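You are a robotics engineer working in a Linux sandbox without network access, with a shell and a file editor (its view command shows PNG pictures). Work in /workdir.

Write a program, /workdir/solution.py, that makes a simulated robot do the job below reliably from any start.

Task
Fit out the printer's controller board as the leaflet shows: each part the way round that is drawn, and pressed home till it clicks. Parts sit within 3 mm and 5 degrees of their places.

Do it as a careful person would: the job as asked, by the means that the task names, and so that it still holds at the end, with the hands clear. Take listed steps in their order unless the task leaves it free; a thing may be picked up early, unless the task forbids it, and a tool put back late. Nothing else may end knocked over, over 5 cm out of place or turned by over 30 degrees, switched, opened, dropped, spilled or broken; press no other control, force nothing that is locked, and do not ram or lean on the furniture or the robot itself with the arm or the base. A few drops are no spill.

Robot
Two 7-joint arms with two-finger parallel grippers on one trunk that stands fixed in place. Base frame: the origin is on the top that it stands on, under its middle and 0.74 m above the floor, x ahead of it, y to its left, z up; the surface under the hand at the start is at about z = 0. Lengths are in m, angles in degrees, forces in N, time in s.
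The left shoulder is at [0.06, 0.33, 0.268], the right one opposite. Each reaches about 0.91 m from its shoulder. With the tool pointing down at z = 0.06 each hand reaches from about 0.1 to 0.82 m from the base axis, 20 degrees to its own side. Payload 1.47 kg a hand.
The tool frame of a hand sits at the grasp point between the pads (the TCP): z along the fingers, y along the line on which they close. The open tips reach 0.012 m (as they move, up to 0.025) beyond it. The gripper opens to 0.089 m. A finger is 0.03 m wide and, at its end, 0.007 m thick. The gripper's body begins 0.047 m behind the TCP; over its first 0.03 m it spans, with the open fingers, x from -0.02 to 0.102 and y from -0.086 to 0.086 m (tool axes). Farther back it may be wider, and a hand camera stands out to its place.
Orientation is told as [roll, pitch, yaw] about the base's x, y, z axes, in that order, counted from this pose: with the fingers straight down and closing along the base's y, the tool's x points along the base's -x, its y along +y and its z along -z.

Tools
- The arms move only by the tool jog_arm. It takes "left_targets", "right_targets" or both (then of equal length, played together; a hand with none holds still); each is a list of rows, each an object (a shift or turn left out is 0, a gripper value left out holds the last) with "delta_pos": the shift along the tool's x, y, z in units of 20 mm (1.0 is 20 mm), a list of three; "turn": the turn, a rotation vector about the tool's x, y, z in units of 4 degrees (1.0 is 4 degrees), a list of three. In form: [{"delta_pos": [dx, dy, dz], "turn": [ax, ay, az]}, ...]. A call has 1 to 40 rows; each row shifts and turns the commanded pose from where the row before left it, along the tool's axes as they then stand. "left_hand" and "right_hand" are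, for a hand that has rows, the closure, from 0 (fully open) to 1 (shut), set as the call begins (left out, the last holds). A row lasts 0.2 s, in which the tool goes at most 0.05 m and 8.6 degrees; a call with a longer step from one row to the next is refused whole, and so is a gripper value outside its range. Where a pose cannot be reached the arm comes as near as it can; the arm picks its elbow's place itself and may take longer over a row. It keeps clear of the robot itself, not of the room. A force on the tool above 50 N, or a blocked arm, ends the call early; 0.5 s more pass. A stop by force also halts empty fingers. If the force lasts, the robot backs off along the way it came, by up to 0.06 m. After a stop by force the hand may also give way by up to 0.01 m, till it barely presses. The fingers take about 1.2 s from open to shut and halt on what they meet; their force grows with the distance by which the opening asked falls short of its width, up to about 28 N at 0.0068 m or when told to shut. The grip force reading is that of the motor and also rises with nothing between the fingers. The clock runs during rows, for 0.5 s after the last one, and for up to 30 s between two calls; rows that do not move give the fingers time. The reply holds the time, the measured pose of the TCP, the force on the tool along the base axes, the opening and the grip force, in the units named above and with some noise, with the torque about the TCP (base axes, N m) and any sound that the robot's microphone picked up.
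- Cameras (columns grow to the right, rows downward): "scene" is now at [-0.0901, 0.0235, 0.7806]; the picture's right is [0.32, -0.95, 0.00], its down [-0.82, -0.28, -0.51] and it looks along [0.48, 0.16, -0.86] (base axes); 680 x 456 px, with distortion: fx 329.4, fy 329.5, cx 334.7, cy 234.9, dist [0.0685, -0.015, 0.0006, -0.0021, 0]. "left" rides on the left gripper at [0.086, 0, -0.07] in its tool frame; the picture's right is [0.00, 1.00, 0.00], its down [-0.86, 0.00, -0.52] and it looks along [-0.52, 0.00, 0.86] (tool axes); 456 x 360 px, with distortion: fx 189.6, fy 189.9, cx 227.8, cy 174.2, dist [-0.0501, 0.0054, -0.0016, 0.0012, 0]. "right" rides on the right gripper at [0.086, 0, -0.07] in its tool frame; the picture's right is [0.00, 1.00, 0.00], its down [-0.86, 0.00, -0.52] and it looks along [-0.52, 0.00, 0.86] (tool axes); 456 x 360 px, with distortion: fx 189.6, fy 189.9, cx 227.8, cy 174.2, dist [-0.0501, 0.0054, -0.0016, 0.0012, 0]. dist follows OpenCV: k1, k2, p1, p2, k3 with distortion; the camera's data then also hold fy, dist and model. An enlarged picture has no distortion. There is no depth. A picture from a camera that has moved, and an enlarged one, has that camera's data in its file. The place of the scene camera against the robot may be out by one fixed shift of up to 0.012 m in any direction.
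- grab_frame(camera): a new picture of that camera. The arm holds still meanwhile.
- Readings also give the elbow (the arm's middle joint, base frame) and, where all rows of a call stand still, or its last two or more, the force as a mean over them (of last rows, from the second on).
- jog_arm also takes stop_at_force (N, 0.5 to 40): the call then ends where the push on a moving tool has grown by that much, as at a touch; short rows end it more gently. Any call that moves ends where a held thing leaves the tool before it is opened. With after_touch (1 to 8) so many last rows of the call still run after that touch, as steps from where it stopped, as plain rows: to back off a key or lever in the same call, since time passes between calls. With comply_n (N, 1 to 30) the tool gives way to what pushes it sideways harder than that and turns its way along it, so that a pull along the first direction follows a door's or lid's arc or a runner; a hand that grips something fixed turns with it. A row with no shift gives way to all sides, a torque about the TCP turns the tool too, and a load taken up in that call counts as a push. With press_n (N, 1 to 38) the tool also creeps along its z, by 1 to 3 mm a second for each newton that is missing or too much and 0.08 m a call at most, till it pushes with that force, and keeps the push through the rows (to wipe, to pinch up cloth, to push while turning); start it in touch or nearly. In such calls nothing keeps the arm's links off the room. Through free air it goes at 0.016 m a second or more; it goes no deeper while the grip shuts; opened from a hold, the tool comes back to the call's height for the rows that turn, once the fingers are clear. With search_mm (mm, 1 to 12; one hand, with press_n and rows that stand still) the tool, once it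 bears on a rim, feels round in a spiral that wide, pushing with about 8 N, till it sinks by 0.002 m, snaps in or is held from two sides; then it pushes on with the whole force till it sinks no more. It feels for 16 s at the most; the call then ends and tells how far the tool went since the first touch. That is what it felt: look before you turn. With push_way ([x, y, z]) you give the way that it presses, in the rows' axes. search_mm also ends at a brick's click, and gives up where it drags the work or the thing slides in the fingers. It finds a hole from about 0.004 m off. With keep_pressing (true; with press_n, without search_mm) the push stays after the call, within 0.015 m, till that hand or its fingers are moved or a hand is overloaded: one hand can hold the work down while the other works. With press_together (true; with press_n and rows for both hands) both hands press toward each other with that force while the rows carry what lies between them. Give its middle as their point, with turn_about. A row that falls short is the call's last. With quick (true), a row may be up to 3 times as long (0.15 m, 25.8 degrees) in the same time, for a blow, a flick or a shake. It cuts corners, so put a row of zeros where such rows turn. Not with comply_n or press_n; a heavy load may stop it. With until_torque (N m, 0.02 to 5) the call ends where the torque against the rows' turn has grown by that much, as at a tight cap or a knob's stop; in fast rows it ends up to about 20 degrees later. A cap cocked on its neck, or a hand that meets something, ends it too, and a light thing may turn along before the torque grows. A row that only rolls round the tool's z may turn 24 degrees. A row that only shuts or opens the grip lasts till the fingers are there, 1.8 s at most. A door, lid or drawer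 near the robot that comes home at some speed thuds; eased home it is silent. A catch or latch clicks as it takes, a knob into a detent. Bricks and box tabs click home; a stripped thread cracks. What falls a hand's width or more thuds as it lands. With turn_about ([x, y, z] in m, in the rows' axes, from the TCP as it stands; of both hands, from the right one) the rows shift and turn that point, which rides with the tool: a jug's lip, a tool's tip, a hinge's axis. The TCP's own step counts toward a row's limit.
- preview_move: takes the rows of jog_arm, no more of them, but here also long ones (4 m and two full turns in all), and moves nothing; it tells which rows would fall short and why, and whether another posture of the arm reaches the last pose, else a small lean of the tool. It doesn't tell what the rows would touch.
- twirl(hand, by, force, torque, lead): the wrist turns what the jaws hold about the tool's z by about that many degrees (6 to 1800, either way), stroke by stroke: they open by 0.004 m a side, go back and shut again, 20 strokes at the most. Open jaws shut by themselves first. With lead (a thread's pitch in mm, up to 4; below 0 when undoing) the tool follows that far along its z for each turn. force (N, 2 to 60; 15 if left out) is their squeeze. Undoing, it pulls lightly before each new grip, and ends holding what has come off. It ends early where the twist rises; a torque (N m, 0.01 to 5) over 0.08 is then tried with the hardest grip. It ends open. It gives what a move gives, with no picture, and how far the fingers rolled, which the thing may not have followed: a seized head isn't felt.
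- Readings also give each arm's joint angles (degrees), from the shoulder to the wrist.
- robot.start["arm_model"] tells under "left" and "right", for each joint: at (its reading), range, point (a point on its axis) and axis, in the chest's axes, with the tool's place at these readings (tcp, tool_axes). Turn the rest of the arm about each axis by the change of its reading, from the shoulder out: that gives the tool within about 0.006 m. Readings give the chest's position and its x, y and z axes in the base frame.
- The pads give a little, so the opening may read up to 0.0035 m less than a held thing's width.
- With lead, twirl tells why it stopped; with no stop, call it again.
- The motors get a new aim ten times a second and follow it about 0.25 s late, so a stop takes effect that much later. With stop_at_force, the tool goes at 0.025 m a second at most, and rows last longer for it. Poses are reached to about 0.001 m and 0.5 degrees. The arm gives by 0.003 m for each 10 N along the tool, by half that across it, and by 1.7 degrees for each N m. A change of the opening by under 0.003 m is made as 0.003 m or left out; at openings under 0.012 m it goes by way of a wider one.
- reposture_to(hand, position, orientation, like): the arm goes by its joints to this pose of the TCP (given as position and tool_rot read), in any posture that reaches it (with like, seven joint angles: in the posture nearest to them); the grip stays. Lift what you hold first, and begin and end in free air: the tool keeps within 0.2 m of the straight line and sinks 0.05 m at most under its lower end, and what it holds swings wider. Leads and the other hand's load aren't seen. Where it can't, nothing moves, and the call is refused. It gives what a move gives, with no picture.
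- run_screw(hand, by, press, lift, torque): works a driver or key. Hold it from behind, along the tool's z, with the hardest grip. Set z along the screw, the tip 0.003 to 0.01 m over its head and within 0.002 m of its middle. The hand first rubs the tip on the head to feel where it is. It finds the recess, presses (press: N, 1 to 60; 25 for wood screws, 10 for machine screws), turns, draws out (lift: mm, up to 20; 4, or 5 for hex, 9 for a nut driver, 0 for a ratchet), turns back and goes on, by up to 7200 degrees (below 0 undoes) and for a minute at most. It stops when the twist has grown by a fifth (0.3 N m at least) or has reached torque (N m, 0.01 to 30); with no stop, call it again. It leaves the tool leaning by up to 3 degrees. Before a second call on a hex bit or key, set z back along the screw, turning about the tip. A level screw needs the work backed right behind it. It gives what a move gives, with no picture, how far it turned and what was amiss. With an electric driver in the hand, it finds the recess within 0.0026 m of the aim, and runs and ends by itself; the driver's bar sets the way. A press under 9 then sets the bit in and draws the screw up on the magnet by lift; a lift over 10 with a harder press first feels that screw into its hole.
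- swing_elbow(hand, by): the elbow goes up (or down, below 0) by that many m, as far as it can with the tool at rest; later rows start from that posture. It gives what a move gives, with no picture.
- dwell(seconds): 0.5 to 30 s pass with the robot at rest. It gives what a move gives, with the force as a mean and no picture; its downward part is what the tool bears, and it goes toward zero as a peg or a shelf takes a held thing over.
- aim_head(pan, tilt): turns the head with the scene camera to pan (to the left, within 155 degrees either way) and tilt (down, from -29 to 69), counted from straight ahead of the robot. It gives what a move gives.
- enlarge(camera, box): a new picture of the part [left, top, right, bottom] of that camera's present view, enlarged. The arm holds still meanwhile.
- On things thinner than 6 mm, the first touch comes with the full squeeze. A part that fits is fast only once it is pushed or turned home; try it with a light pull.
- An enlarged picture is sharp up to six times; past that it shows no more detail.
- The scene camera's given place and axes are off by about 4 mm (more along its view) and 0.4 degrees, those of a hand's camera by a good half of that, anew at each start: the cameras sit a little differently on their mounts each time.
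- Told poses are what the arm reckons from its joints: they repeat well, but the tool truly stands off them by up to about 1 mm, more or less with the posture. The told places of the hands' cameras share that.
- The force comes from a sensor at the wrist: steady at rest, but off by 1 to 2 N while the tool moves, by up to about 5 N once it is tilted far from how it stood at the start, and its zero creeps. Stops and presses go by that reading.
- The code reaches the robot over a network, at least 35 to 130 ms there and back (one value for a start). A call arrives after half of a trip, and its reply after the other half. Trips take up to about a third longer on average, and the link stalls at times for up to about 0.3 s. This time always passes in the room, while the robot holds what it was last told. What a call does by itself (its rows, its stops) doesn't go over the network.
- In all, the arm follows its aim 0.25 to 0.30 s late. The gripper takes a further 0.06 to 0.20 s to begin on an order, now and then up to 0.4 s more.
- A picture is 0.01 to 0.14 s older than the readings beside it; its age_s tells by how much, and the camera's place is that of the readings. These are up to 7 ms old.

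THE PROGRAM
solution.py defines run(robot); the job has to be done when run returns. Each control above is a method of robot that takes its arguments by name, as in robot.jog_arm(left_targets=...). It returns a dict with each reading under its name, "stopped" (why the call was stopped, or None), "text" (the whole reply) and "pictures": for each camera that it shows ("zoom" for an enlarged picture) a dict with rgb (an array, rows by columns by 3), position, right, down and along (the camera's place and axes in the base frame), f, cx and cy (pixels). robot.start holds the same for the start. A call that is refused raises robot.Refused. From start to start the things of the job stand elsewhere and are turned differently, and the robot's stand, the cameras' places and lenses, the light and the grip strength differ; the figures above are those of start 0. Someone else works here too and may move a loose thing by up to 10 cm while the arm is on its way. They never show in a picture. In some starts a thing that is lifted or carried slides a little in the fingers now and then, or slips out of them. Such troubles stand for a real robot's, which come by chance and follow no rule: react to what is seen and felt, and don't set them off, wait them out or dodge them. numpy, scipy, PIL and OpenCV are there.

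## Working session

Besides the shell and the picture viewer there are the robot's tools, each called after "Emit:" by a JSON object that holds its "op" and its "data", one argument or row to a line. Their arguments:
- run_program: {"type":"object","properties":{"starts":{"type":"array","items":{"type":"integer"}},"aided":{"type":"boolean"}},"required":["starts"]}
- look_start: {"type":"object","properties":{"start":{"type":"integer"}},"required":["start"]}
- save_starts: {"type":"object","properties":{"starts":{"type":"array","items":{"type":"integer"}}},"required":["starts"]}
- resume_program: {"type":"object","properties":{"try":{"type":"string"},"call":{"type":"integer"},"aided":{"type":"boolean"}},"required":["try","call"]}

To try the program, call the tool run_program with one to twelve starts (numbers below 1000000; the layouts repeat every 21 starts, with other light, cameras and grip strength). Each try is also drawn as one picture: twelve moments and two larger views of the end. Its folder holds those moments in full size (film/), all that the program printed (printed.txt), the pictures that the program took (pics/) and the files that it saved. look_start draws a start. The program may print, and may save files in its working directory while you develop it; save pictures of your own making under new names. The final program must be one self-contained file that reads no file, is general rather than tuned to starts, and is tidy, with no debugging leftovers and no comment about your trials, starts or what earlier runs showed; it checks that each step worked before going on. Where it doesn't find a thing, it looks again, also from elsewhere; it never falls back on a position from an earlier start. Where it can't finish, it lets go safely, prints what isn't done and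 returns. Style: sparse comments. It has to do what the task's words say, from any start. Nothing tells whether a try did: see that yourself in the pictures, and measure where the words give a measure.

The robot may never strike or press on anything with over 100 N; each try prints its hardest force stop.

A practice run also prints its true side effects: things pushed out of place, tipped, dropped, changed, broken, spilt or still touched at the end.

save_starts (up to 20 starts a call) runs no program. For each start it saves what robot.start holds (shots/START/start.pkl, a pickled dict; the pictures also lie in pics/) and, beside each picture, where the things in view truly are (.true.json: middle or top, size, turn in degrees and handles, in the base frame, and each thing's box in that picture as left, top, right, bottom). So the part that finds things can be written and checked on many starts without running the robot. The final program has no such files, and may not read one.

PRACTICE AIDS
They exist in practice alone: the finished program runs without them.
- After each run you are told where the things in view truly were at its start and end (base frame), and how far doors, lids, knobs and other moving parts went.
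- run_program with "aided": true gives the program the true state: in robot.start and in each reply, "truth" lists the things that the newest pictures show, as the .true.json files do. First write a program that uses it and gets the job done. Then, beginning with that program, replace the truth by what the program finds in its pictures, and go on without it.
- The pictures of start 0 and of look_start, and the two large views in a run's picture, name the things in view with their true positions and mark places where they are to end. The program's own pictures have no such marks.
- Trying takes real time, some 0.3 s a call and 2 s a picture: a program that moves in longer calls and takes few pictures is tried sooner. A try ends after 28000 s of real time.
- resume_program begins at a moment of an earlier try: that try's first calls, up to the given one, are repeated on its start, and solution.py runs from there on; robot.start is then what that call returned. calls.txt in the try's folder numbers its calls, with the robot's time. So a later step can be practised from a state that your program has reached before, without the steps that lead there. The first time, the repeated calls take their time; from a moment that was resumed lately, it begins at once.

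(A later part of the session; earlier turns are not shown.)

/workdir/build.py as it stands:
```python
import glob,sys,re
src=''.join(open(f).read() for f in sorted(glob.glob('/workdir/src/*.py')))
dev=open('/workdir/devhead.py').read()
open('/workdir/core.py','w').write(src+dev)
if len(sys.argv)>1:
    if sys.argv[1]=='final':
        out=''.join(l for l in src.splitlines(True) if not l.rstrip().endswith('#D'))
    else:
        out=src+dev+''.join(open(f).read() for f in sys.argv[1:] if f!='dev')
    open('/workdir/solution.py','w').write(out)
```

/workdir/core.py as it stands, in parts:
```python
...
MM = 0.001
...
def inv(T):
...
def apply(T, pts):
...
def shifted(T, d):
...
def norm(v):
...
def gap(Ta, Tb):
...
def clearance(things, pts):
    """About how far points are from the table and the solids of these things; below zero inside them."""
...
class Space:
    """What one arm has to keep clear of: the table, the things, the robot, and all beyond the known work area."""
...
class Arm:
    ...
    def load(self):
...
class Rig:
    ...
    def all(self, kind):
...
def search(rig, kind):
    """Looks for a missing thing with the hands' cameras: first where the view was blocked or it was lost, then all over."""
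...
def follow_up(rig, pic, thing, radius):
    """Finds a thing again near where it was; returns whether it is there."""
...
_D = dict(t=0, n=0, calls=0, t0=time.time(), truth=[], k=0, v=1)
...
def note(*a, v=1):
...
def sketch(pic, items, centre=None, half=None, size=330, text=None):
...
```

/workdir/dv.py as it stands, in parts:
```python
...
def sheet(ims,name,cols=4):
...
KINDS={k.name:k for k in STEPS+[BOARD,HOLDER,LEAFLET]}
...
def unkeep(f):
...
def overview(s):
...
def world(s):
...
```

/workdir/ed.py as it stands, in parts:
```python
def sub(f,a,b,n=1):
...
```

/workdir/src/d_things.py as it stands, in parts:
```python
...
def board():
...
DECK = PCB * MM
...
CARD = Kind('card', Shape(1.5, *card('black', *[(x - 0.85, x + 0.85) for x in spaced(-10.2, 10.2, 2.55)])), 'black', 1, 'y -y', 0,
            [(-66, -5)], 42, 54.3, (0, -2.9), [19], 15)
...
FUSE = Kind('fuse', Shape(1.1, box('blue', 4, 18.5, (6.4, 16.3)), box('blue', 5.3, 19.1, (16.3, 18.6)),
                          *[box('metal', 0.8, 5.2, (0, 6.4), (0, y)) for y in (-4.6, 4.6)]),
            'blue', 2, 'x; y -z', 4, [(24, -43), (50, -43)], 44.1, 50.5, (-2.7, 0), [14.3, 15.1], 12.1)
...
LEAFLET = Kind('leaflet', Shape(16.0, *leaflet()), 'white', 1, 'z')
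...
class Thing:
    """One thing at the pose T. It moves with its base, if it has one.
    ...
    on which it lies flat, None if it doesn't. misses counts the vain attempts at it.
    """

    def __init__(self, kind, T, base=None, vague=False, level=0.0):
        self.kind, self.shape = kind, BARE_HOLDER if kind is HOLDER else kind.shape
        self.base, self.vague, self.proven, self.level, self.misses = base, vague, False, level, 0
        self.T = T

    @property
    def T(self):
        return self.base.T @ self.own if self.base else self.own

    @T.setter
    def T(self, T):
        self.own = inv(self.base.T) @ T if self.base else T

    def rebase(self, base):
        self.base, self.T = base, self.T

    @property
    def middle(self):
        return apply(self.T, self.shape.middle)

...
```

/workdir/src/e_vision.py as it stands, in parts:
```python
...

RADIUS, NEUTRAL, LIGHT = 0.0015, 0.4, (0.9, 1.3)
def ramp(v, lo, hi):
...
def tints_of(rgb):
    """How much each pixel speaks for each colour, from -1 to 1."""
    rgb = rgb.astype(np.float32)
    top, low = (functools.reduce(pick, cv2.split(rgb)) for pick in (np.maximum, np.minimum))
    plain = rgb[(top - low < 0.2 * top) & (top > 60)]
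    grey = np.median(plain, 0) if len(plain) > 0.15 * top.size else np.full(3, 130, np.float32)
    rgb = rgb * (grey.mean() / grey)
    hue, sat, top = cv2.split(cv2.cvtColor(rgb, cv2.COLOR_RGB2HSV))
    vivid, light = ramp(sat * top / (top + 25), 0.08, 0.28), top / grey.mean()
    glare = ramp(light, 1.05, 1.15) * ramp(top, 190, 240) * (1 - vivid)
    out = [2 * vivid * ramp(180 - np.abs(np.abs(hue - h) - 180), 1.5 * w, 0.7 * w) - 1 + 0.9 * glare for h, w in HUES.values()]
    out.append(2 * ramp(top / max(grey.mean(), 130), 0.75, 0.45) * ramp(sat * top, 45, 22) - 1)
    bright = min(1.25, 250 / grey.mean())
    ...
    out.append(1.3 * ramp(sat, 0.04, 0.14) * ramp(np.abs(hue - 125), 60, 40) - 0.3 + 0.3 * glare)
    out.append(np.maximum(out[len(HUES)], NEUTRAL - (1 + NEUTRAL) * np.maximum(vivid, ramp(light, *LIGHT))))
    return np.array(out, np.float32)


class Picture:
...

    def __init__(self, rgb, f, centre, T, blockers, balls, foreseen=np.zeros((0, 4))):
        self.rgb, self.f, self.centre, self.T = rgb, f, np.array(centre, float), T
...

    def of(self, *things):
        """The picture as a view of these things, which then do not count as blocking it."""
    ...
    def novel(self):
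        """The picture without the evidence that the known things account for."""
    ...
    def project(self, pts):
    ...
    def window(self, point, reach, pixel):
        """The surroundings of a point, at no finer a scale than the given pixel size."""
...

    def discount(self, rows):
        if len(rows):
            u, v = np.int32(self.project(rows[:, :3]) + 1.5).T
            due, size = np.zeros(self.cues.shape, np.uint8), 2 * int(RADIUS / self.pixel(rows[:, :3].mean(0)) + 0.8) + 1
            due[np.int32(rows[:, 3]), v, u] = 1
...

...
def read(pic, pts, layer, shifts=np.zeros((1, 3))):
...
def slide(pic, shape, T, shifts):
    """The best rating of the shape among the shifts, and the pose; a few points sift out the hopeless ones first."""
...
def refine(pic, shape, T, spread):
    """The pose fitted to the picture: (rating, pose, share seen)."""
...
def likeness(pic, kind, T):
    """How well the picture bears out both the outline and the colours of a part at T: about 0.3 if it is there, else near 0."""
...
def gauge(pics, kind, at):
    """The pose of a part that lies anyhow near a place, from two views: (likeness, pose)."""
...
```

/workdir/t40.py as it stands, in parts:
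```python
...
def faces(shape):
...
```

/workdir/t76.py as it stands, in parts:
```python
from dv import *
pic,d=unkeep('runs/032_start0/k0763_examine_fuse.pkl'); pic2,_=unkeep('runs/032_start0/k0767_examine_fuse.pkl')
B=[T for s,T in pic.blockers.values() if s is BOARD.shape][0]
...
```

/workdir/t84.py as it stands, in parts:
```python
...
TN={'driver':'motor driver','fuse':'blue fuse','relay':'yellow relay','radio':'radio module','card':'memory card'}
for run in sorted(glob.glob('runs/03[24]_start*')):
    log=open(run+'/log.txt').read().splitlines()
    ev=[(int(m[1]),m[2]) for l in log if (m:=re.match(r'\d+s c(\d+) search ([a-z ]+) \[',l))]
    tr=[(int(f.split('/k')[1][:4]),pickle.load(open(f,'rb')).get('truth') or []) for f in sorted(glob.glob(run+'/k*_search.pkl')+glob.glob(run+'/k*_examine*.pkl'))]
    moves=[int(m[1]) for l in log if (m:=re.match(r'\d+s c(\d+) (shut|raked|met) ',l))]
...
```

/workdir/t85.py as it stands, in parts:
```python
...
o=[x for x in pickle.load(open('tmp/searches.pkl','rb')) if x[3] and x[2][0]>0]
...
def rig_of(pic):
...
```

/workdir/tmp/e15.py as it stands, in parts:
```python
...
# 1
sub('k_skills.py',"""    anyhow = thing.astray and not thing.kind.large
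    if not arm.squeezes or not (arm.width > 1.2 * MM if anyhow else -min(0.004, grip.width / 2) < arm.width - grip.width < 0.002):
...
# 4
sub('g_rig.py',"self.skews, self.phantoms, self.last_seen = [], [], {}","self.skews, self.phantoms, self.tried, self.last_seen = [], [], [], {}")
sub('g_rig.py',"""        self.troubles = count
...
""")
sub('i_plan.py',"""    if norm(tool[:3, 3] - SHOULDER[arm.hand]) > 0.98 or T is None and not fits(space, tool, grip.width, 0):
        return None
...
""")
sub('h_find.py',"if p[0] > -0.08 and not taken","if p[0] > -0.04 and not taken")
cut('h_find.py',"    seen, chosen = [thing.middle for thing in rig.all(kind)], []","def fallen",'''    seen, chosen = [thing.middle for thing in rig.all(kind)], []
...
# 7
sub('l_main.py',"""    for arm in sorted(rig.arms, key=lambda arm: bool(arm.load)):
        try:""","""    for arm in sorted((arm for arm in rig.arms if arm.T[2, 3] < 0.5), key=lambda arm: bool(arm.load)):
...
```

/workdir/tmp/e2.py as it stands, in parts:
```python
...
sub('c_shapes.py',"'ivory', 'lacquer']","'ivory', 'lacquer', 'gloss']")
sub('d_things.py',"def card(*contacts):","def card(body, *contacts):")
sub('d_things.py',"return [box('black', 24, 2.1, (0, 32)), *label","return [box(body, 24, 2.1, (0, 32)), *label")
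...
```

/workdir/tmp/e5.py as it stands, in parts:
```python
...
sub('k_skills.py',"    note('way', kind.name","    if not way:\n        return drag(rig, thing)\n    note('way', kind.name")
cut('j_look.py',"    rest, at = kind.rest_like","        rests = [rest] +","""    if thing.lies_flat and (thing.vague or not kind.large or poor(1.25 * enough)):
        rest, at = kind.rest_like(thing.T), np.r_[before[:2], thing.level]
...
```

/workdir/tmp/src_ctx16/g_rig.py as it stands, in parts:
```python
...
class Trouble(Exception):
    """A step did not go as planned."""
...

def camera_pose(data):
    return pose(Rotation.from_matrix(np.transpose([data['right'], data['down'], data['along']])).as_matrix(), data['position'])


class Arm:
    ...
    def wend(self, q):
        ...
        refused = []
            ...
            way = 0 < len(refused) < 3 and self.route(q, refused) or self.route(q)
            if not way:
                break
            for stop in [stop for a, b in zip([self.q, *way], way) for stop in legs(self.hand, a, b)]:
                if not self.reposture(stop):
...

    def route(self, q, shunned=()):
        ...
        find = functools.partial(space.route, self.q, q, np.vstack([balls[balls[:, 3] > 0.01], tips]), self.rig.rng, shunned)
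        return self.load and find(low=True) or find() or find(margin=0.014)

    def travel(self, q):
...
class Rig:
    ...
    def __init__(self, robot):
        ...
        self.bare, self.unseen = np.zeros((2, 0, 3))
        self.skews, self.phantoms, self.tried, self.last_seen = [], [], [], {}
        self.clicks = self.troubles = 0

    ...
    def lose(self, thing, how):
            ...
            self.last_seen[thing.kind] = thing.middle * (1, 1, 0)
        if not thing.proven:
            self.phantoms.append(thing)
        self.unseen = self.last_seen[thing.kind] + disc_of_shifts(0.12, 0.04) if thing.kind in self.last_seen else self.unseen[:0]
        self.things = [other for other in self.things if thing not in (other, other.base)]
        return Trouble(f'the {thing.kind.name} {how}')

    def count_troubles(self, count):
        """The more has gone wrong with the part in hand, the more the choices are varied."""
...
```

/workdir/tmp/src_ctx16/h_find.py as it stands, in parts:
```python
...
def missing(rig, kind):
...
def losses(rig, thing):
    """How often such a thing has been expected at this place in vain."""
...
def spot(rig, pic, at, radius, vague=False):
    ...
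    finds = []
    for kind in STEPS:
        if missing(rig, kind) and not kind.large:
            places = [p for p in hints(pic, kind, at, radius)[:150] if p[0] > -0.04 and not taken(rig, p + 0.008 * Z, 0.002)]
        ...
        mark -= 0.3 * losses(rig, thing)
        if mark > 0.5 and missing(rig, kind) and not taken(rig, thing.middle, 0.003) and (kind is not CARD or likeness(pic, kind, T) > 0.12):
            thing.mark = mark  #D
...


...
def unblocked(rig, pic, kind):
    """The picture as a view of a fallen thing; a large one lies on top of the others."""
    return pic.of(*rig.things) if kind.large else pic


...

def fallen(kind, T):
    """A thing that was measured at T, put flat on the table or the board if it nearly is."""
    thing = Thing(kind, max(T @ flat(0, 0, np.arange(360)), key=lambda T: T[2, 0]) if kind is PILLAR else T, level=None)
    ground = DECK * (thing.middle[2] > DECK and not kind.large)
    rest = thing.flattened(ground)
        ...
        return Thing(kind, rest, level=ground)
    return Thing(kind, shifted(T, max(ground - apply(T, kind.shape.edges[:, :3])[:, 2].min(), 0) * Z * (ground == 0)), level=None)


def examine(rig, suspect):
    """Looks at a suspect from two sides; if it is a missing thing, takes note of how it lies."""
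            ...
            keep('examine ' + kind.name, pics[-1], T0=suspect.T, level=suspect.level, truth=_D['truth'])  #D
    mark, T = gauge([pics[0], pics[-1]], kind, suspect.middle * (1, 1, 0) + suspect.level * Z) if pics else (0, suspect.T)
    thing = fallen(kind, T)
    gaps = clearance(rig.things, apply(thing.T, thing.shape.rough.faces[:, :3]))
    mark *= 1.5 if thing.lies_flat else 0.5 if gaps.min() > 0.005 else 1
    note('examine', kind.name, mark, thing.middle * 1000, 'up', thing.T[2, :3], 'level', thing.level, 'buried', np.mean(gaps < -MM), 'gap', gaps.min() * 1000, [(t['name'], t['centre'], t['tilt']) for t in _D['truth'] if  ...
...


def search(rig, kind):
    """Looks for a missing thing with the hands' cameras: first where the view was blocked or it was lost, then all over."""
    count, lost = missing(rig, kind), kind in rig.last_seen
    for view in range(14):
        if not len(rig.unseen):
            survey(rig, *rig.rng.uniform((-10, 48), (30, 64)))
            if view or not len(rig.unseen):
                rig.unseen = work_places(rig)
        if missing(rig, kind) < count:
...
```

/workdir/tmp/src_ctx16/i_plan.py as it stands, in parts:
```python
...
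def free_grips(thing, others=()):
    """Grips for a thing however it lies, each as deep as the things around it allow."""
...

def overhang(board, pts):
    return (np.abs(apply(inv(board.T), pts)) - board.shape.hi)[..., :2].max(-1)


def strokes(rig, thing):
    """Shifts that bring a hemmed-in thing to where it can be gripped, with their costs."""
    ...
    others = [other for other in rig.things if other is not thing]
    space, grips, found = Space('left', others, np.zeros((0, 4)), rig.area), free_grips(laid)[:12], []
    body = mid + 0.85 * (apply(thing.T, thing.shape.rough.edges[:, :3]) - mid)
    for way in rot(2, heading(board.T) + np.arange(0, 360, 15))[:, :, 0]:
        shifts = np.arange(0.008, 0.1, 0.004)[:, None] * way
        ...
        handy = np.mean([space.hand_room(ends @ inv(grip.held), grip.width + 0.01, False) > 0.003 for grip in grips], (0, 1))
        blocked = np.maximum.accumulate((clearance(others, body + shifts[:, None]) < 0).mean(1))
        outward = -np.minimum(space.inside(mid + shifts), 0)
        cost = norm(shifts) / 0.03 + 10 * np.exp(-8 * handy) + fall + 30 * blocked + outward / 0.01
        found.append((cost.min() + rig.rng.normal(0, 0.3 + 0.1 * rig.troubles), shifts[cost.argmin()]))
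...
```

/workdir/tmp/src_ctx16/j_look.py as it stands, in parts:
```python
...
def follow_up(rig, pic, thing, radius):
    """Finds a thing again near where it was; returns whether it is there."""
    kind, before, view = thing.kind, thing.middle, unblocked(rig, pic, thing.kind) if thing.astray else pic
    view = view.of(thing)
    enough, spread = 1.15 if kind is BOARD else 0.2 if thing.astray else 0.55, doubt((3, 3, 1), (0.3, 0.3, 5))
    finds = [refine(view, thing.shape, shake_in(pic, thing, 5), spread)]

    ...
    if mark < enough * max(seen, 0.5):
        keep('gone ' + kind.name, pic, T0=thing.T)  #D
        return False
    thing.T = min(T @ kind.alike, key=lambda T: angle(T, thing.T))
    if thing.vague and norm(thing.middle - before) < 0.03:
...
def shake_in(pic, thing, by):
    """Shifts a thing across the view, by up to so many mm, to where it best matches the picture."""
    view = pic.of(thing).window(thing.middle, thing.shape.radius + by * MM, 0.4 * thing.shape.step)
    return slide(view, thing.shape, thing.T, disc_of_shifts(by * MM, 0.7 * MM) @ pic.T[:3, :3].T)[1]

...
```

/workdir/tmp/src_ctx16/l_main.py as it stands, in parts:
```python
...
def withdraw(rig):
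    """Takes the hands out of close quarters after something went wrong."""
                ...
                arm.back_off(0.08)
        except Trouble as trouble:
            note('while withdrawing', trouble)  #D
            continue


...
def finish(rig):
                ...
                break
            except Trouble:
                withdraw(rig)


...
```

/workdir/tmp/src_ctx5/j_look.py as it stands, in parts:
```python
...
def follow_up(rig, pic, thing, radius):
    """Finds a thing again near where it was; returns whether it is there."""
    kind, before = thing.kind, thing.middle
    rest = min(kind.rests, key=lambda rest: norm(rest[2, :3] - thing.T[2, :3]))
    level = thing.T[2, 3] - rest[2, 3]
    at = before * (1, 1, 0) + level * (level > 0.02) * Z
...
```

```bash
cd /workdir && sed -i 's/= 0.0015, 0.4, (0.9/= 0.0015, 0.2, (0.9/' src/e_vision.py && python build.py && cat > t87.py <<'E'
# examine marks, true against phantom
from t85 import *
import re
cases=[]
for run in sorted(glob.glob('runs/03[24]_start*')):
    fs=sorted(glob.glob(run+'/k*_examine*.pkl')); ds=[pickle.load(open(f,'rb')) for f in fs]; log=open(run+'/log.txt').read()
    for i in range(len(fs)-1):
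        if np.allclose(ds[i]['T0'],ds[i+1]['T0']):
            K=KINDS[fs[i].split('examine_')[1][:-4].replace('_',' ')]; mid=apply(ds[i]['T0'],K.shape.middle)
            known=[apply(T,K.shape.middle) for n,T in ds[i]['blockers'] if isinstance(n,str) and getattr(core,n) is K]
            tr=[t for d in ds[i:i+2] for t in d['truth'] if K.name.split()[-1] in t['name'] and 'holder' not in t['name'] and norm((mid-t['centre'])[:2])<0.025 and all(norm(p-t['centre'])>0.012 for p in known)]
            m=re.search(r's c%d examine [a-z ]+ ([\d.]+)'%int(fs[i+1].split('/k')[1][:4]),log)
            cases.append((fs[i:i+2],K,tr[0] if tr else None,float(m[1]) if m else 0))
kinds=sys.argv[3].split(',')
true=[c for c in cases if c[2] and c[1].name in kinds]; false=sorted([c for c in cases if not c[2] and c[1].name in kinds],key=lambda c:-c[3])[:int(sys.argv[4])]
ims=[]
for fs,K,t,old in (true+false)[int(sys.argv[1])::int(sys.argv[2])]:
    ps=[unkeep(f) for f in fs]; d=ps[0][1]; pics=[p.novel() for p,_ in ps]; rig=rig_of(ps[0][0])
    mark,T=gauge(pics,K,apply(d['T0'],K.shape.middle)*(1,1,0)+d['level']*Z); mid=apply(T,K.shape.middle)
    gaps=clearance(rig.things,apply(T,K.shape.rough.faces[:,:3]))
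    print(fs[0].split('/')[1][2]+fs[0].split('start')[1][:8].rstrip('_'),K.name[:4],'T' if t else 'f','%.2f>%.2f'%(old,mark),*(['e%d'%(norm(mid-t['centre'])*1000),'t%d/%d'%(t['tilt'],np.degrees(np.arccos(T[2,2])))] if t else ['b%.1f'%np.mean(gaps<-MM)]),flush=True)
E
time (OMP_NUM_THREADS=1 timeout 570 python t87.py 0 2 card 24 > tmp/a.txt 2>&1 &  OMP_NUM_THREADS=1 timeout 570 python t87.py 1 2 card 24 > tmp/b.txt 2>&1; wait); paste tmp/a.txt tmp/b.txt
```

```text
211/k0386 card T 0.18>0.34 e0 t90/88	211/k0470 card T 0.18>0.33 e0 t90/90
211/k0482 card T 0.19>0.33 e0 t90/88	211/k0680 card T 0.25>0.37 e0 t90/87
27/k0461 card T 0.38>0.31 e1 t50/49	27/k0530 card T 0.10>0.33 e1 t20/19
426/k0057 card T 0.30>0.26 e1 t90/90	426/k0117 card T 0.41>0.39 e3 t114/113
431/k0048 card T 0.32>0.31 e1 t5/5	431/k0095 card T 0.58>0.39 e0 t90/89
431/k0129 card T 0.66>0.45 e0 t90/90	431/k0177 card T 0.49>0.35 e1 t90/90
432/k0050 card T 0.54>0.37 e1 t90/90	432/k0152 card T 0.03>0.27 e2 t71/71
432/k0200 card T 0.23>0.30 e2 t71/71	435/k0059 card T 0.53>0.37 e1 t90/90
435/k0094 card T 0.39>0.33 e0 t73/79	436/k0053 card T 0.40>0.34 e1 t106/107
436/k0102 card T 0.30>0.31 e2 t90/91	436/k0164 card T 0.66>0.42 e1 t90/91
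436/k0270 card T 0.47>0.29 e1 t90/95	436/k0467 card T 0.31>0.26 e2 t90/91
436/k0604 card T 0.31>0.24 e1 t90/89	436/k0892 card T 0.33>0.38 e2 t90/90
436/k0992 card T 0.10>0.09 e2 t90/91	437/k0059 card T 0.37>0.35 e1 t73/72
437/k0241 card T 0.36>0.29 e1 t70/69	439/k0053 card T 0.58>0.42 e1 t90/92
439/k0115 card T 0.61>0.40 e1 t90/88	440/k0048 card T 0.10>0.20 e5 t32/23
440/k0158 card T 0.37>0.28 e1 t70/67	440/k0210 card T 0.38>0.39 e1 t100/100
440/k0235 card T 0.30>0.29 e1 t90/89	440/k0264 card T 0.63>0.43 e1 t90/92
437/k0146 card f 0.38>0.33 b0.0	440/k0092 card f 0.37>0.13 b0.0
27/k0627 card f 0.24>0.05 b0.0	436/k0194 card f 0.24>0.26 b0.0
436/k0721 card f 0.22>0.04 b0.0	437/k0123 card f 0.22>0.04 b0.0
438/k0067 card f 0.19>0.04 b0.0	436/k0824 card f 0.18>0.02 b0.0
436/k0941 card f 0.18>0.03 b0.5	211/k0581 card f 0.17>0.06 b0.0
27/k0448 card f 0.17>0.03 b0.0	436/k0971 card f 0.17>0.03 b0.5
211/k0399 card f 0.16>0.06 b0.0	27/k0426 card f 0.16>0.03 b0.0
27/k0537 card f 0.16>0.11 b0.0	432/k0165 card f 0.16>0.12 b0.0
436/k0421 card f 0.16>0.02 b0.0	437/k0391 card f 0.16>0.00 b0.0
437/k0512 card f 0.16>0.14 b0.1	436/k0847 card f 0.15>0.03 b0.0
211/k0512 card f 0.14>0.06 b0.0	27/k0566 card f 0.14>0.04 b0.0
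27/k0574 card f 0.14>0.07 b0.0	421/k0063 card f 0.14>0.17 b0.5
real	2m10.557s
user	3m57.416s
sys	0m0.248s
```

```bash
cd /workdir && time (OMP_NUM_THREADS=1 timeout 570 python t87.py 0 2 fuse,driver,radio,wide\ terminal,pillar 10 > tmp/a.txt 2>&1 &  OMP_NUM_THREADS=1 timeout 570 python t87.py 1 2 fuse,driver,radio,wide\ terminal,pillar 10 > tmp/b.txt 2>&1; wait); paste tmp/a.txt tmp/b.txt
```

```text
20/k0185 driv T 0.33>0.33 e1 t93/92	20/k0225 driv T 0.26>0.26 e2 t119/115
20/k0763 fuse T 0.41>0.33 e1 t112/110	21/k0250 driv T 0.36>0.36 e1 t93/93
21/k0407 radi T 0.36>0.36 e2 t180/178	21/k0825 fuse T 0.33>0.33 e1 t86/86
21/k0853 fuse T 0.39>0.39 e1 t86/88	212/k0297 driv T 0.32>0.32 e3 t93/92
213/k0318 driv T 0.33>0.33 e2 t93/93	213/k0409 radi T 0.36>0.36 e2 t180/177
22/k0231 driv T 0.31>0.31 e1 t93/92	22/k0622 fuse T 0.39>0.39 e1 t86/87
24/k0246 driv T 0.35>0.35 e1 t93/92	24/k0648 fuse T 0.35>0.35 e1 t86/82
27/k0865 wide T 0.35>0.35 e2 t90/90	27/k1046 fuse T 0.34>0.34 e5 t86/88
28/k0670 fuse T 0.38>0.38 e0 t86/87	28/k0721 fuse T 0.37>0.37 e0 t86/87
29/k0635 fuse T 0.34>0.34 e2 t86/88	29/k0693 fuse T 0.40>0.40 e2 t86/85
431/k0282 fuse T 0.67>0.38 e1 t86/91	431/k0375 fuse T 0.55>0.37 e0 t86/86
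431/k0470 fuse T 0.65>0.43 e0 t86/84	435/k0193 fuse T 0.47>0.27 e0 t86/88
435/k0289 fuse T 0.45>0.29 e0 t86/87	435/k0530 fuse T 0.52>0.33 e0 t86/83
436/k1037 fuse T 0.72>0.43 e1 t86/84	436/k1143 fuse T 0.60>0.40 e3 t86/87
437/k0660 fuse T 0.57>0.38 e0 t86/86	437/k0753 fuse T 0.34>0.27 e1 t58/59
439/k0205 fuse T 0.42>0.36 e3 t118/114	439/k0240 fuse T 0.31>0.35 e0 t180/179
439/k0341 fuse T 0.28>0.25 e1 t85/85	439/k0366 fuse T 0.29>0.26 e1 t85/86
439/k0390 fuse T 0.58>0.38 e1 t86/86	440/k0344 fuse T 0.63>0.35 e1 t86/88
440/k0452 fuse T 0.54>0.36 e1 t86/88	440/k0489 fuse T 0.47>0.31 e1 t86/88
22/k0221 driv f 0.13>0.02 b0.8	440/k0822 fuse f 0.12>0.00 b0.2
440/k0716 fuse f 0.10>0.02 b0.0	435/k0348 fuse f 0.09>0.00 b0.7
439/k0233 fuse f 0.09>0.00 b0.0	435/k0314 fuse f 0.08>0.01 b0.4
435/k0380 fuse f 0.08>0.00 b0.4	435/k0447 fuse f 0.08>0.00 b0.2
440/k0784 fuse f 0.08>0.00 b0.0	435/k0432 fuse f 0.07>0.00 b0.4
real	1m27.175s
user	2m44.547s
sys	0m0.219s
```

```bash
cd /workdir && cat > tmp/e3.py <<'E'
from ed import *
sub('e_vision.py',"RADIUS, NEUTRAL, LIGHT = 0.0015, 0.2, (0.9, 1.3)\n","")
sub('e_vision.py',"NEUTRAL - (1 + NEUTRAL) * np.maximum(vivid, ramp(light, *LIGHT))","0.2 - 1.2 * np.maximum(vivid, ramp(light, 0.9, 1.3))")
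sub('e_vision.py',"int(RADIUS / self","int(1.5 * MM / self")
sub('e_vision.py',"""    def discount(self, rows):
""",'''    def discount(self, rows):
        """Wipes the evidence of these maps around these points; that of edges also in the neighbouring directions."""
''')
# finding
sub('h_find.py',"if missing(rig, kind) and not kind.large:","if missing(rig, kind) and not kind.large and kind is not CARD:")
sub('h_find.py'," and (kind is not CARD or likeness(pic, kind, T) > 0.12):",":")
sub('h_find.py','''    """The picture as a view of a fallen thing; a large one lies on top of the others."""
    return pic.of(*rig.things) if kind.large else pic
''','''    """The picture as a view of a fallen thing: a large one lies on top of the others, a small one among them."""
    return pic.of(*rig.things) if kind.large else pic.novel()
''')
sub('h_find.py','def fallen(kind, T):','def overhang(board, pts):\n    return (np.abs(apply(inv(board.T), pts)) - board.shape.hi)[..., :2].max(-1)\n\n\ndef fallen(rig, kind, T):')
sub('i_plan.py','def overhang(board, pts):\n    return (np.abs(apply(inv(board.T), pts)) - board.shape.hi)[..., :2].max(-1)\n\n\n','')
sub('h_find.py',"ground = DECK * (thing.middle[2] > DECK and not kind.large)","ground = DECK * (thing.middle[2] > DECK - 0.006 and overhang(rig.board, thing.middle) < 0 and not kind.large)")
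sub('h_find.py',"""    return Thing(kind, shifted(T, max(ground - apply(T, kind.shape.edges[:, :3])[:, 2].min(), 0) * Z * (ground == 0)), level=None)
""","""    return Thing(kind, shifted(T, max(-thing.foot[2], 0) * Z), level=None)
""")
sub('d_things.py',"""    @property
    def lies_flat(self):""","""    @property
    def foot(self):
        \"\"\"The place under its middle, at the height of its lowest point.\"\"\"
        return np.r_[self.middle[:2], apply(self.T, self.shape.edges[:, :3])[:, 2].min()]

    @property
    def lies_flat(self):""")
sub('h_find.py',"suspect.middle * (1, 1, 0) + suspect.level * Z) if pics","suspect.foot) if pics")
sub('h_find.py',"thing = fallen(kind, T)","thing = fallen(rig, kind, T)")
sub('h_find.py',"mark *= 1.5 if thing.lies_flat else","mark *= 1.2 if thing.lies_flat else")
sub('h_find.py',"""kind in rig.last_seen
    for view in range(14):
""","""kind in rig.last_seen
    lead, rig.lead = rig.lead, None
    if lead and lead.kind is kind and losses(rig, lead) < 2:
        examine(rig, lead)
    for view in range(14 * (missing(rig, kind) == count)):
""")
sub('g_rig.py',"""        if not thing.proven:
            self.phantoms.append(thing)
""","""        if not thing.proven:
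            self.phantoms.append(thing)
        self.lead = thing if thing.astray and not thing.base else None
""")
sub('g_rig.py',"self.tried, self.last_seen = [], [], [], {}","self.tried, self.last_seen, self.lead = [], [], [], {}, None")
# follow_up
sub('j_look.py',"""    kind, before, view = thing.kind, thing.middle, unblocked(rig, pic, thing.kind) if thing.astray else pic
    view = view.of(thing)
""","""    kind, before = thing.kind, thing.middle
    view, shape = (unblocked(rig, pic.of(thing), kind), kind.bulk) if thing.astray else (pic.of(thing), thing.shape)
""")
sub('j_look.py',"finds = [refine(view, thing.shape, shake_in(pic, thing, 5), spread)]","finds = [refine(view, shape, shake_in(view, thing, 5), spread)]")
sub('j_look.py',"""T0=thing.T)  #D
        return False
""","""T0=thing.T)  #D
        return thing.astray and finds[0][2] < 0.3
""")
sub('j_look.py','''returns whether it is there."""''','''returns whether it is there, or may be there but hidden."""''')
sub('j_look.py',"""    view = pic.of(thing).window(thing.middle, thing.shape.radius + by * MM, 0.4 * thing.shape.step)
    return slide(view, thing.shape, thing.T,""","""    view = pic.of(thing).window(thing.middle, thing.shape.radius + by * MM, 0.4 * thing.shape.step)
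    return slide(view, thing.kind.bulk if thing.astray else thing.shape, thing.T,""")
# strokes
sub('i_plan.py',"""    space, grips, found = Space('left', others, np.zeros((0, 4)), rig.area), free_grips(laid)[:12], []
    body = mid + 0.85 * (apply(thing.T, thing.shape.rough.edges[:, :3]) - mid)
""","""    space, found = Space('left', others, np.zeros((0, 4)), rig.area), []
    grips = free_grips(Thing(thing.kind, shifted(laid.T, 0.5 * X - mid * (1, 1, 0))))[:12]
    body = apply(thing.T, np.vstack([thing.shape.rough.edges[:, :3], thing.shape.rough.faces[:, :3]]))
    body[:, 2] = np.maximum(body[:, 2], thing.foot[2] + 1.15 * MM)
    slack = 0.4 * MM - min(clearance(others, body).min(), 0)
""")
sub('i_plan.py',"np.maximum.accumulate((clearance(others, body + shifts[:, None]) < 0).mean(1))","np.maximum.accumulate(ramp(-clearance(others, body + shifts[:, None]).min(1), slack, slack + MM))")
sub('i_plan.py',"30 * blocked","10 * blocked")
sub('k_skills.py',"""    if not way:
        raise Trouble(f'there is no way to take up""","""    if not way:
        thing.misses += rig.troubles > 5
        raise Trouble(f'there is no way to take up""")
sub('g_rig.py',"""        return self.load and find(low=True) or find() or find(margin=0.014)
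""","""        low = self.load and find(low=True)
        return low if low or self.load and shunned else find() or find(margin=0.014)
""")
E
PYTHONPATH=$PYTHONPATH:. python tmp/e3.py && python build.py && cat t80.py t82.py; ls runs/03[24]*/k*gone* | wc -l
```

```text
from dv import *
import sys
seed=int(sys.argv[1]); rng=np.random.default_rng(seed)
for trial in range(int(sys.argv[2])):
    s=int(rng.integers(20)); rig=world(s); rig.extent=rig.area
    for a in rig.arms: a.aim=a.T
    kind=[CARD,FUSE][trial%2]; B=rig.board
    for K in STEPS[:STEPS.index(kind)]:
        for t,seat in zip(rig.all(K),K.seats): t.base,t.own=B,seat
    th=rig.all(kind)[0]; th.base=None; others=[t for t in rig.things if t is not th]
    while True:
        T=B.T@flat(rng.uniform(-.104,.104),rng.uniform(-.06,.06),rng.uniform(0,360),DECK)@kind.usual[rng.integers(len(kind.usual))]
        pts=apply(T,np.vstack([kind.shape.edges[:,:3],kind.shape.faces[:,:3]]))
        if clearance(others,pts+1e-4*Z).min()>=0: break
    th.own,th.level=T,DECK
    out=[s,kind.name,(apply(inv(B.T),th.middle)*1000).round().tolist()[:2]]
    for i in range(3):
        t0=time.time()
        if Plan(rig,kind,kind.seats[0]).pick([th])[1]: out.append('PICK'); break
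        t1=time.time(); r=raking(rig,th)
        if not r: out.append('NONE'); break
        sh=(r.path[3]-r.path[2])[:3,3]; th.T=shifted(th.T,sh)
        p=apply(inv(B.T),th.middle)
        out.append(f"[{t1-t0:.0f}+{time.time()-t1:.0f}s {r.arm.hand[0]} w{r.opening*1000:.0f} top{r.on_top:d} tilt{np.degrees(np.arccos(min(1,-r.path[2][2,2]))):.0f} ->{(p[:2]*1000).round().tolist()}]")
        if (np.abs(p[:2])>B.shape.hi[:2]).any():
            th.level=0.0; th.T=shifted(th.T,0.012*unit(sh)); th.settle()
    print(*out,flush=True)
from dv import *
ims=[]
for f in sorted(glob.glob('runs/034_start*/k*gone*'))[:8]:
    pic,d=unkeep(f); K=KINDS[f.split('gone_')[1][:-4].replace('_',' ')]
    pic.blockers={k:v for k,v in pic.blockers.items() if not(v[0] is K.shape and gap(v[1],d['T0'])<0.01)}
    ims.append(core.sketch(pic,[(K.shape,d['T0'])],None,0.05,380,text=f[9:]))
sheet(ims,'tmp/o.jpg',4)
19
```

```bash
cd /workdir && cat > t88.py <<'E'
from t85 import *
ims=[]
for f in sorted(glob.glob('runs/034_start*/k*gone*')):
    pic,d=unkeep(f); K=KINDS[f.split('gone_')[1][:-4].replace('_',' ')]
    pic.blockers={k:v for k,v in pic.blockers.items() if not(v[0] is K.shape and gap(v[1],d['T0'])<0.01)}
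    rig=rig_of(pic); th=fallen(rig,K,d['T0']); rig.things.append(th); rig.skews=[]; notes=[]; core.note=lambda *a,**k: notes.append(a)
    ok=follow_up(rig,pic,th,0.03)
    ims.append(core.sketch(pic,[(K.shape,th.T)],None,0.045,260,text='%s %s %s %.1f'%(f[14:22],ok,max(notes[-1][2]),notes[-1][3])))
sheet(ims,'tmp/o.jpg',5)
E
OMP_NUM_THREADS=1 timeout 400 python t88.py & OMP_NUM_THREADS=1 timeout 400 python t80.py 5 14; wait
```

```text
13 card [-94.0, 60.0] PICK
15 fuse [41.0, -6.0] PICK
4 card [94.0, -12.0] [0+19s l w0 top1 tilt0 ->[98.0, -19.0]] PICK
5 fuse [38.0, -4.0] PICK
11 card [-104.0, -10.0] PICK
11 fuse [88.0, -21.0] [0+17s l w89 top1 tilt7 ->[98.0, 18.0]] PICK
18 card [-91.0, 5.0] [0+14s l w89 top1 tilt7 ->[-108.0, -5.0]] PICK
0 fuse [-90.0, 52.0] PICK
1 card [-101.0, 52.0] [0+16s l w89 top1 tilt7 ->[-149.0, 52.0]] PICK
5 fuse [-28.0, 9.0] PICK
5 card [102.0, 27.0] [0+24s l w45 top1 tilt16 ->[161.0, -7.0]] PICK
17 fuse [95.0, 18.0] PICK
8 card [104.0, -19.0] PICK
1 fuse [-102.0, 10.0] PICK
```

View /workdir/tmp/o.jpg

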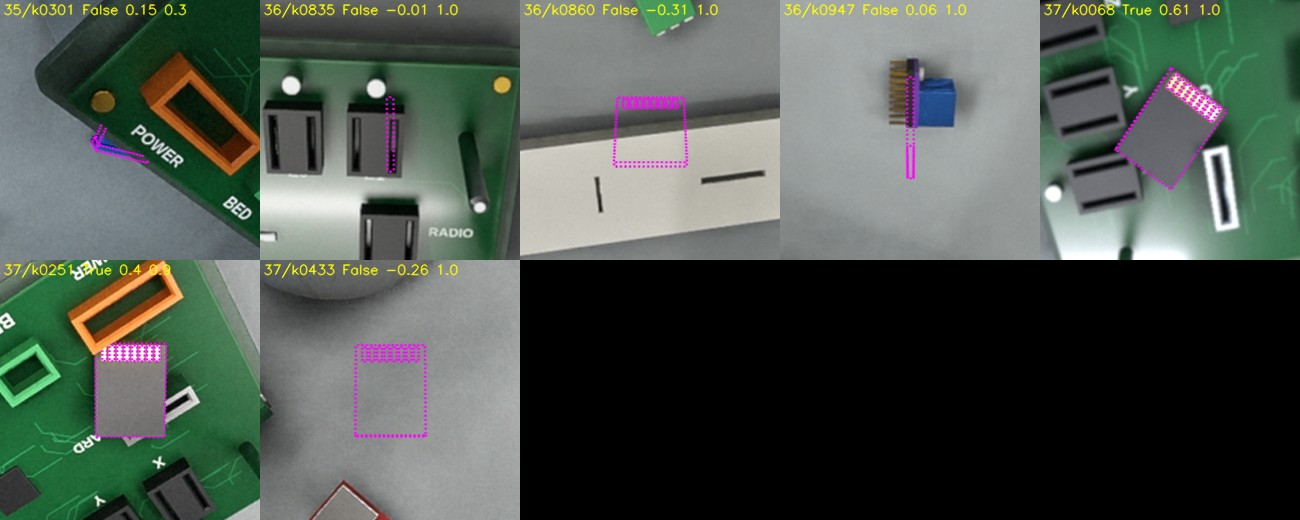

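```bash
cd /workdir && cat > tmp/e4.py <<'E'
from ed import *
sub('j_look.py',"return thing.astray and finds[0][2] < 0.3","return not thing.vague and not kind.large and finds[0][2] < 0.35")
sub('g_rig.py','''def camera_pose(data):''','''# A computation that comes up empty counts as a trouble, too.
TROUBLES = Trouble, ValueError, IndexError


def camera_pose(data):''')
sub('l_main.py',"""        except Trouble as trouble:
            note('TROUBLE', trouble)  #D
            rig.count_troubles(rig.troubles + trouble.weight)
""","""        except TROUBLES as trouble:
            note('TROUBLE', trouble, '' if isinstance(trouble, Trouble) else 'CRASH ' + __import__('traceback').format_exc())  #D
            if time.time() - _D['t0'] > 9500: raise  #D
            rig.count_troubles(rig.troubles + getattr(trouble, 'weight', 1))
""")
sub('l_main.py',"""        except Trouble as trouble:
            note('while withdrawing', trouble)  #D
""","""        except Trouble:
            note('while withdrawing')  #D
""")
sub('l_main.py',"""            except Trouble:
                withdraw(rig)
""","""            except TROUBLES:
                withdraw(rig)
""")
sub('l_main.py',"""    except Trouble as trouble:
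        print(""","""    except TROUBLES as trouble:
        print(""")
E
PYTHONPATH=$PYTHONPATH:. python tmp/e4.py && python build.py; ls tmp/*leaf* pics/*leaf* 2>/dev/null; ls runs/032_start3/ | grep -i "terminal\|relay\|fuse" | grep jpg | tr '\n' ' '
```

```text
v093_fit_narrow_terminal.jpg v094_fit_narrow_terminal.jpg v095_fit_narrow_terminal.jpg v096_fit_narrow_terminal.jpg v097_fit_narrow_terminal.jpg v098_fit_narrow_terminal.jpg v099_fit_narrow_terminal.jpg v101_fit_narrow_terminal.jpg v103_fit_narrow_terminal.jpg v105_fit_narrow_terminal.jpg v107_fit_narrow_terminal.jpg v108_fit_narrow_terminal.jpg v109_fit_narrow_terminal.jpg v110_fit_narrow_terminal.jpg v111_fit_narrow_terminal.jpg v112_fit_narrow_terminal.jpg v113_fit_narrow_terminal.jpg v115_fit_narrow_terminal.jpg v117_fit_narrow_terminal.jpg v119_fit_narrow_terminal.jpg v121_fit_wide_terminal.jpg v122_fit_wide_terminal.jpg v123_fit_wide_terminal.jpg v124_fit_wide_terminal.jpg v125_fit_wide_terminal.jpg v126_fit_wide_terminal.jpg v127_fit_wide_terminal.jpg v128_fit_wide_terminal.jpg v129_fit_wide_terminal.jpg v130_fit_wide_terminal.jpg v132_fit_wide_terminal.jpg v134_fit_wide_terminal.jpg v136_fit_wide_terminal.jpg v138_fit_relay.jpg v139_fit_relay.jpg v140_fit_relay.jpg v141_fit_relay.jpg v142_fit_relay.jpg v143_fit_relay.jpg v144_fit_relay.jpg v146_fit_relay.jpg v147_fit_relay.jpg v149_fit_relay.jpg v151_fit_relay.jpg v153_fit_relay.jpg v155_fit_fuse.jpg v156_fit_fuse.jpg v157_fit_fuse.jpg v158_fit_fuse.jpg v159_fit_fuse.jpg v160_fit_fuse.jpg v161_fit_fuse.jpg v163_fit_fuse.jpg v165_fit_fuse.jpg v168_fit_fuse.jpg v169_fit_fuse.jpg v170_fit_fuse.jpg v171_fit_fuse.jpg v172_fit_fuse.jpg v173_fit_fuse.jpg v174_fit_fuse.jpg v176_fit_fuse.jpg v178_fit_fuse.jpg 
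```

```bash
cd /workdir && cat > t89.py <<'E'
from dv import *
best=None
for f in glob.glob('runs/03[24]*/k*_overview.pkl'):
    pass
s=3; rig=world(s); L=rig.all(LEAFLET)[0]; pic=overview(s)
u,v=np.meshgrid(np.linspace(-.213,.213,1420),np.linspace(.3,0,1000))
P=apply(L.T,np.stack([u,v,0*u+0.002],-1).reshape(-1,3)); m=np.float32(pic.project(P).reshape(1000,1420,2))
cv2.imwrite('tmp/o.jpg',cv2.remap(pic.rgb,m,None,cv2.INTER_CUBIC)[...,::-1])
E
python t89.py; ls tmp/*.png tmp/*.jpg | tr '\n' ' '
```

```text
tmp/a.jpg tmp/a0.jpg tmp/a11.jpg tmp/a60.png tmp/a64.jpg tmp/b.jpg tmp/ba_driv.jpg tmp/ba_fuse.jpg tmp/ba_narr.jpg tmp/ba_pill.jpg tmp/ba_radi.jpg tmp/ba_rela.jpg tmp/ba_wide.jpg tmp/m0.jpg tmp/m1.jpg tmp/m2.jpg tmp/mos0.jpg tmp/mos1.jpg tmp/mos11.jpg tmp/mos12.jpg tmp/mos13.jpg tmp/mos14.jpg tmp/mos18.jpg tmp/mos19.jpg tmp/mos2.jpg tmp/mos4.jpg tmp/mos6.jpg tmp/mos9.jpg tmp/o.jpg 
```

View /workdir/tmp/o.jpg

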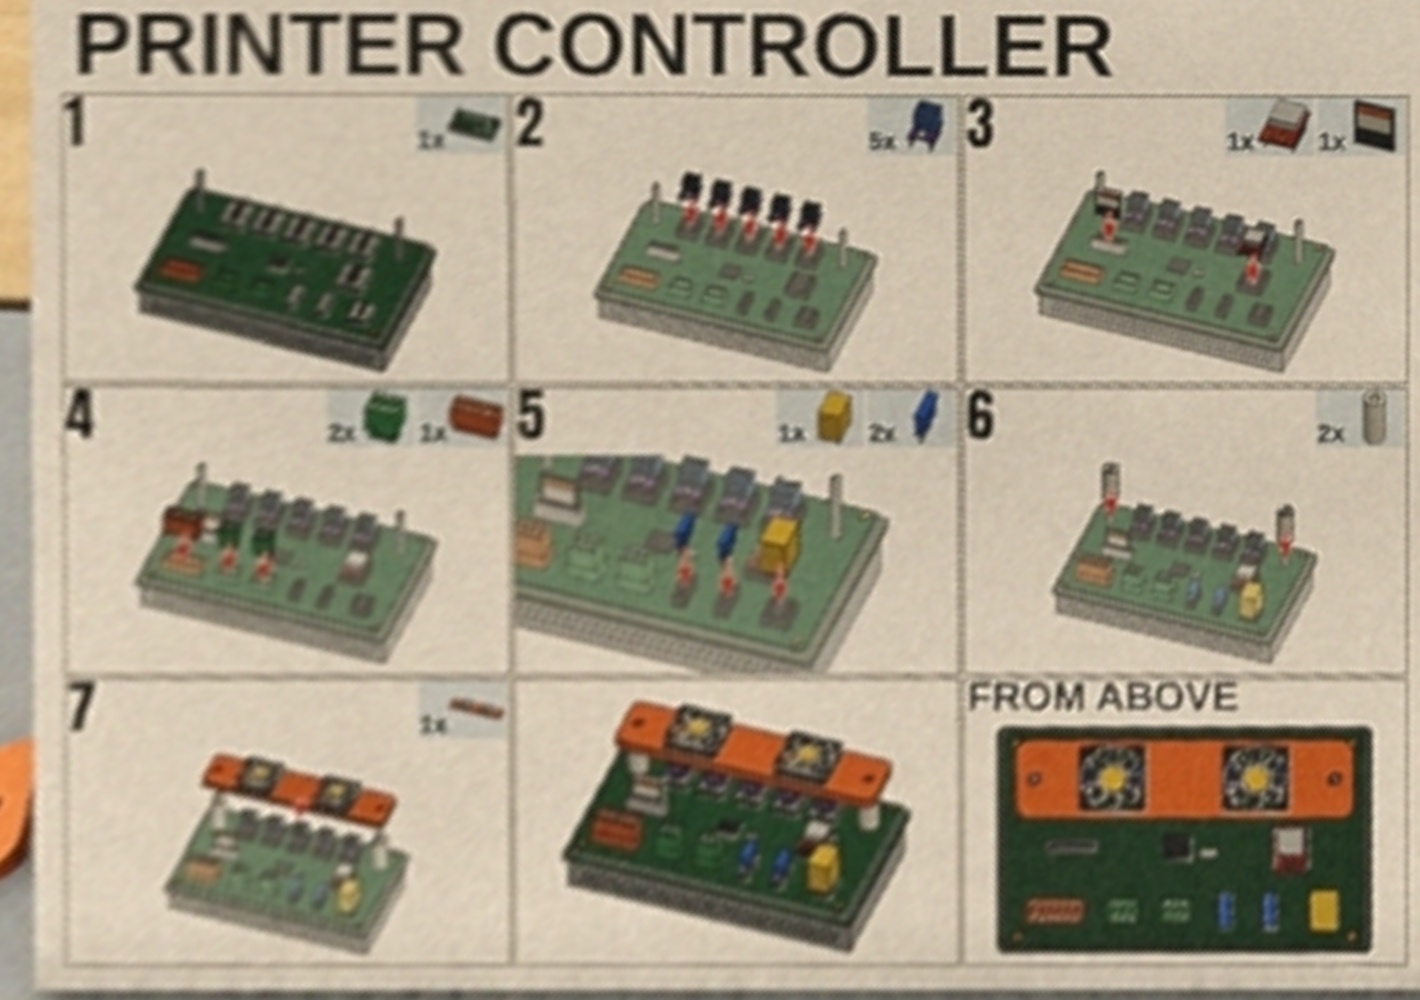

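```bash
cd /workdir && cat > t90.py <<'E'
from dv import *
ims=[]
for name,n in (('wide_terminal',12),('narrow_terminal',6),('relay',6),('fuse',6)):
    fs=sorted(glob.glob(f'runs/032_start*/k*_pick_{name}.pkl'))
    for f in fs[::max(1,len(fs)//n)][:n]:
        pic,d=unkeep(f); K=KINDS[name.replace('_',' ')]
        ims.append(core.sketch(pic,[],apply(d['T0'],K.shape.middle),K.shape.radius*1.05,220))
sheet(ims,'tmp/o.jpg',6)
E
python t90.py
```

```text
(no output)
```

View /workdir/tmp/o.jpg

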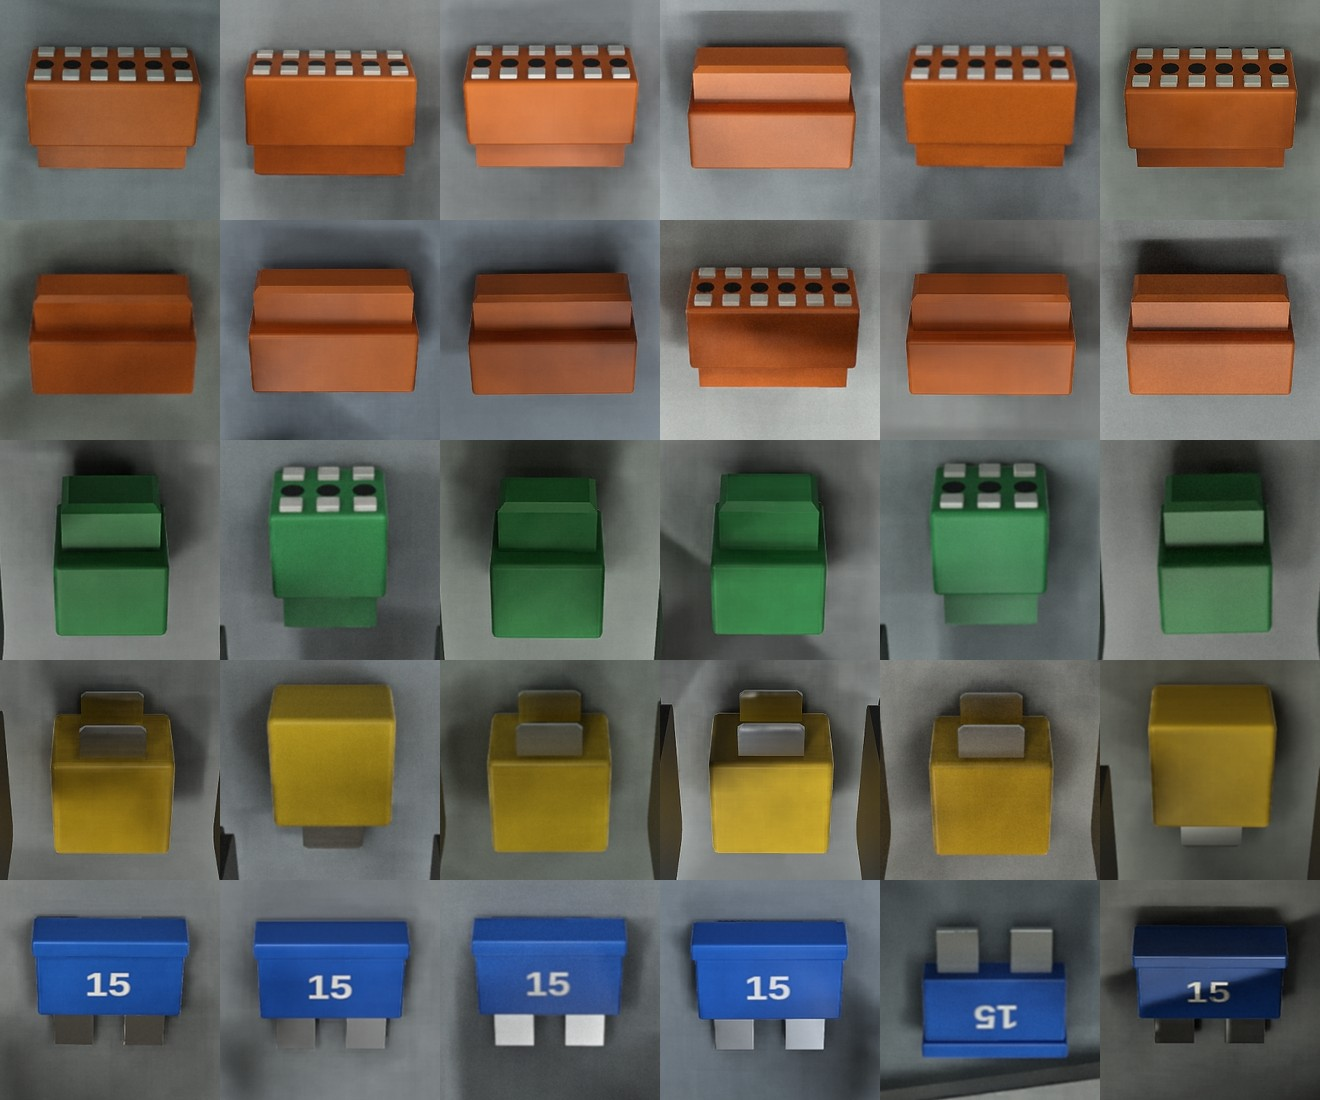

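```bash
cd /workdir && cat > t90.py <<'E'
from dv import *
ims=[]
for f in sorted(glob.glob(f'runs/03[24]_start*/k*_examine_fuse.pkl'))[::2]:
    pic,d=unkeep(f); mid=apply(d['T0'],FUSE.shape.middle)
    tr=[t for t in d['truth'] if 'fuse' in t['name'] and norm((mid-t['centre'])[:2])<0.012 and 80<t['tilt']<92]
    if tr: ims.append(core.sketch(pic,[],np.array(tr[0]['centre']),0.015,140))
sheet(ims[:27],'tmp/o.jpg',9)
E
python t90.py
```

```text
(no output)
```

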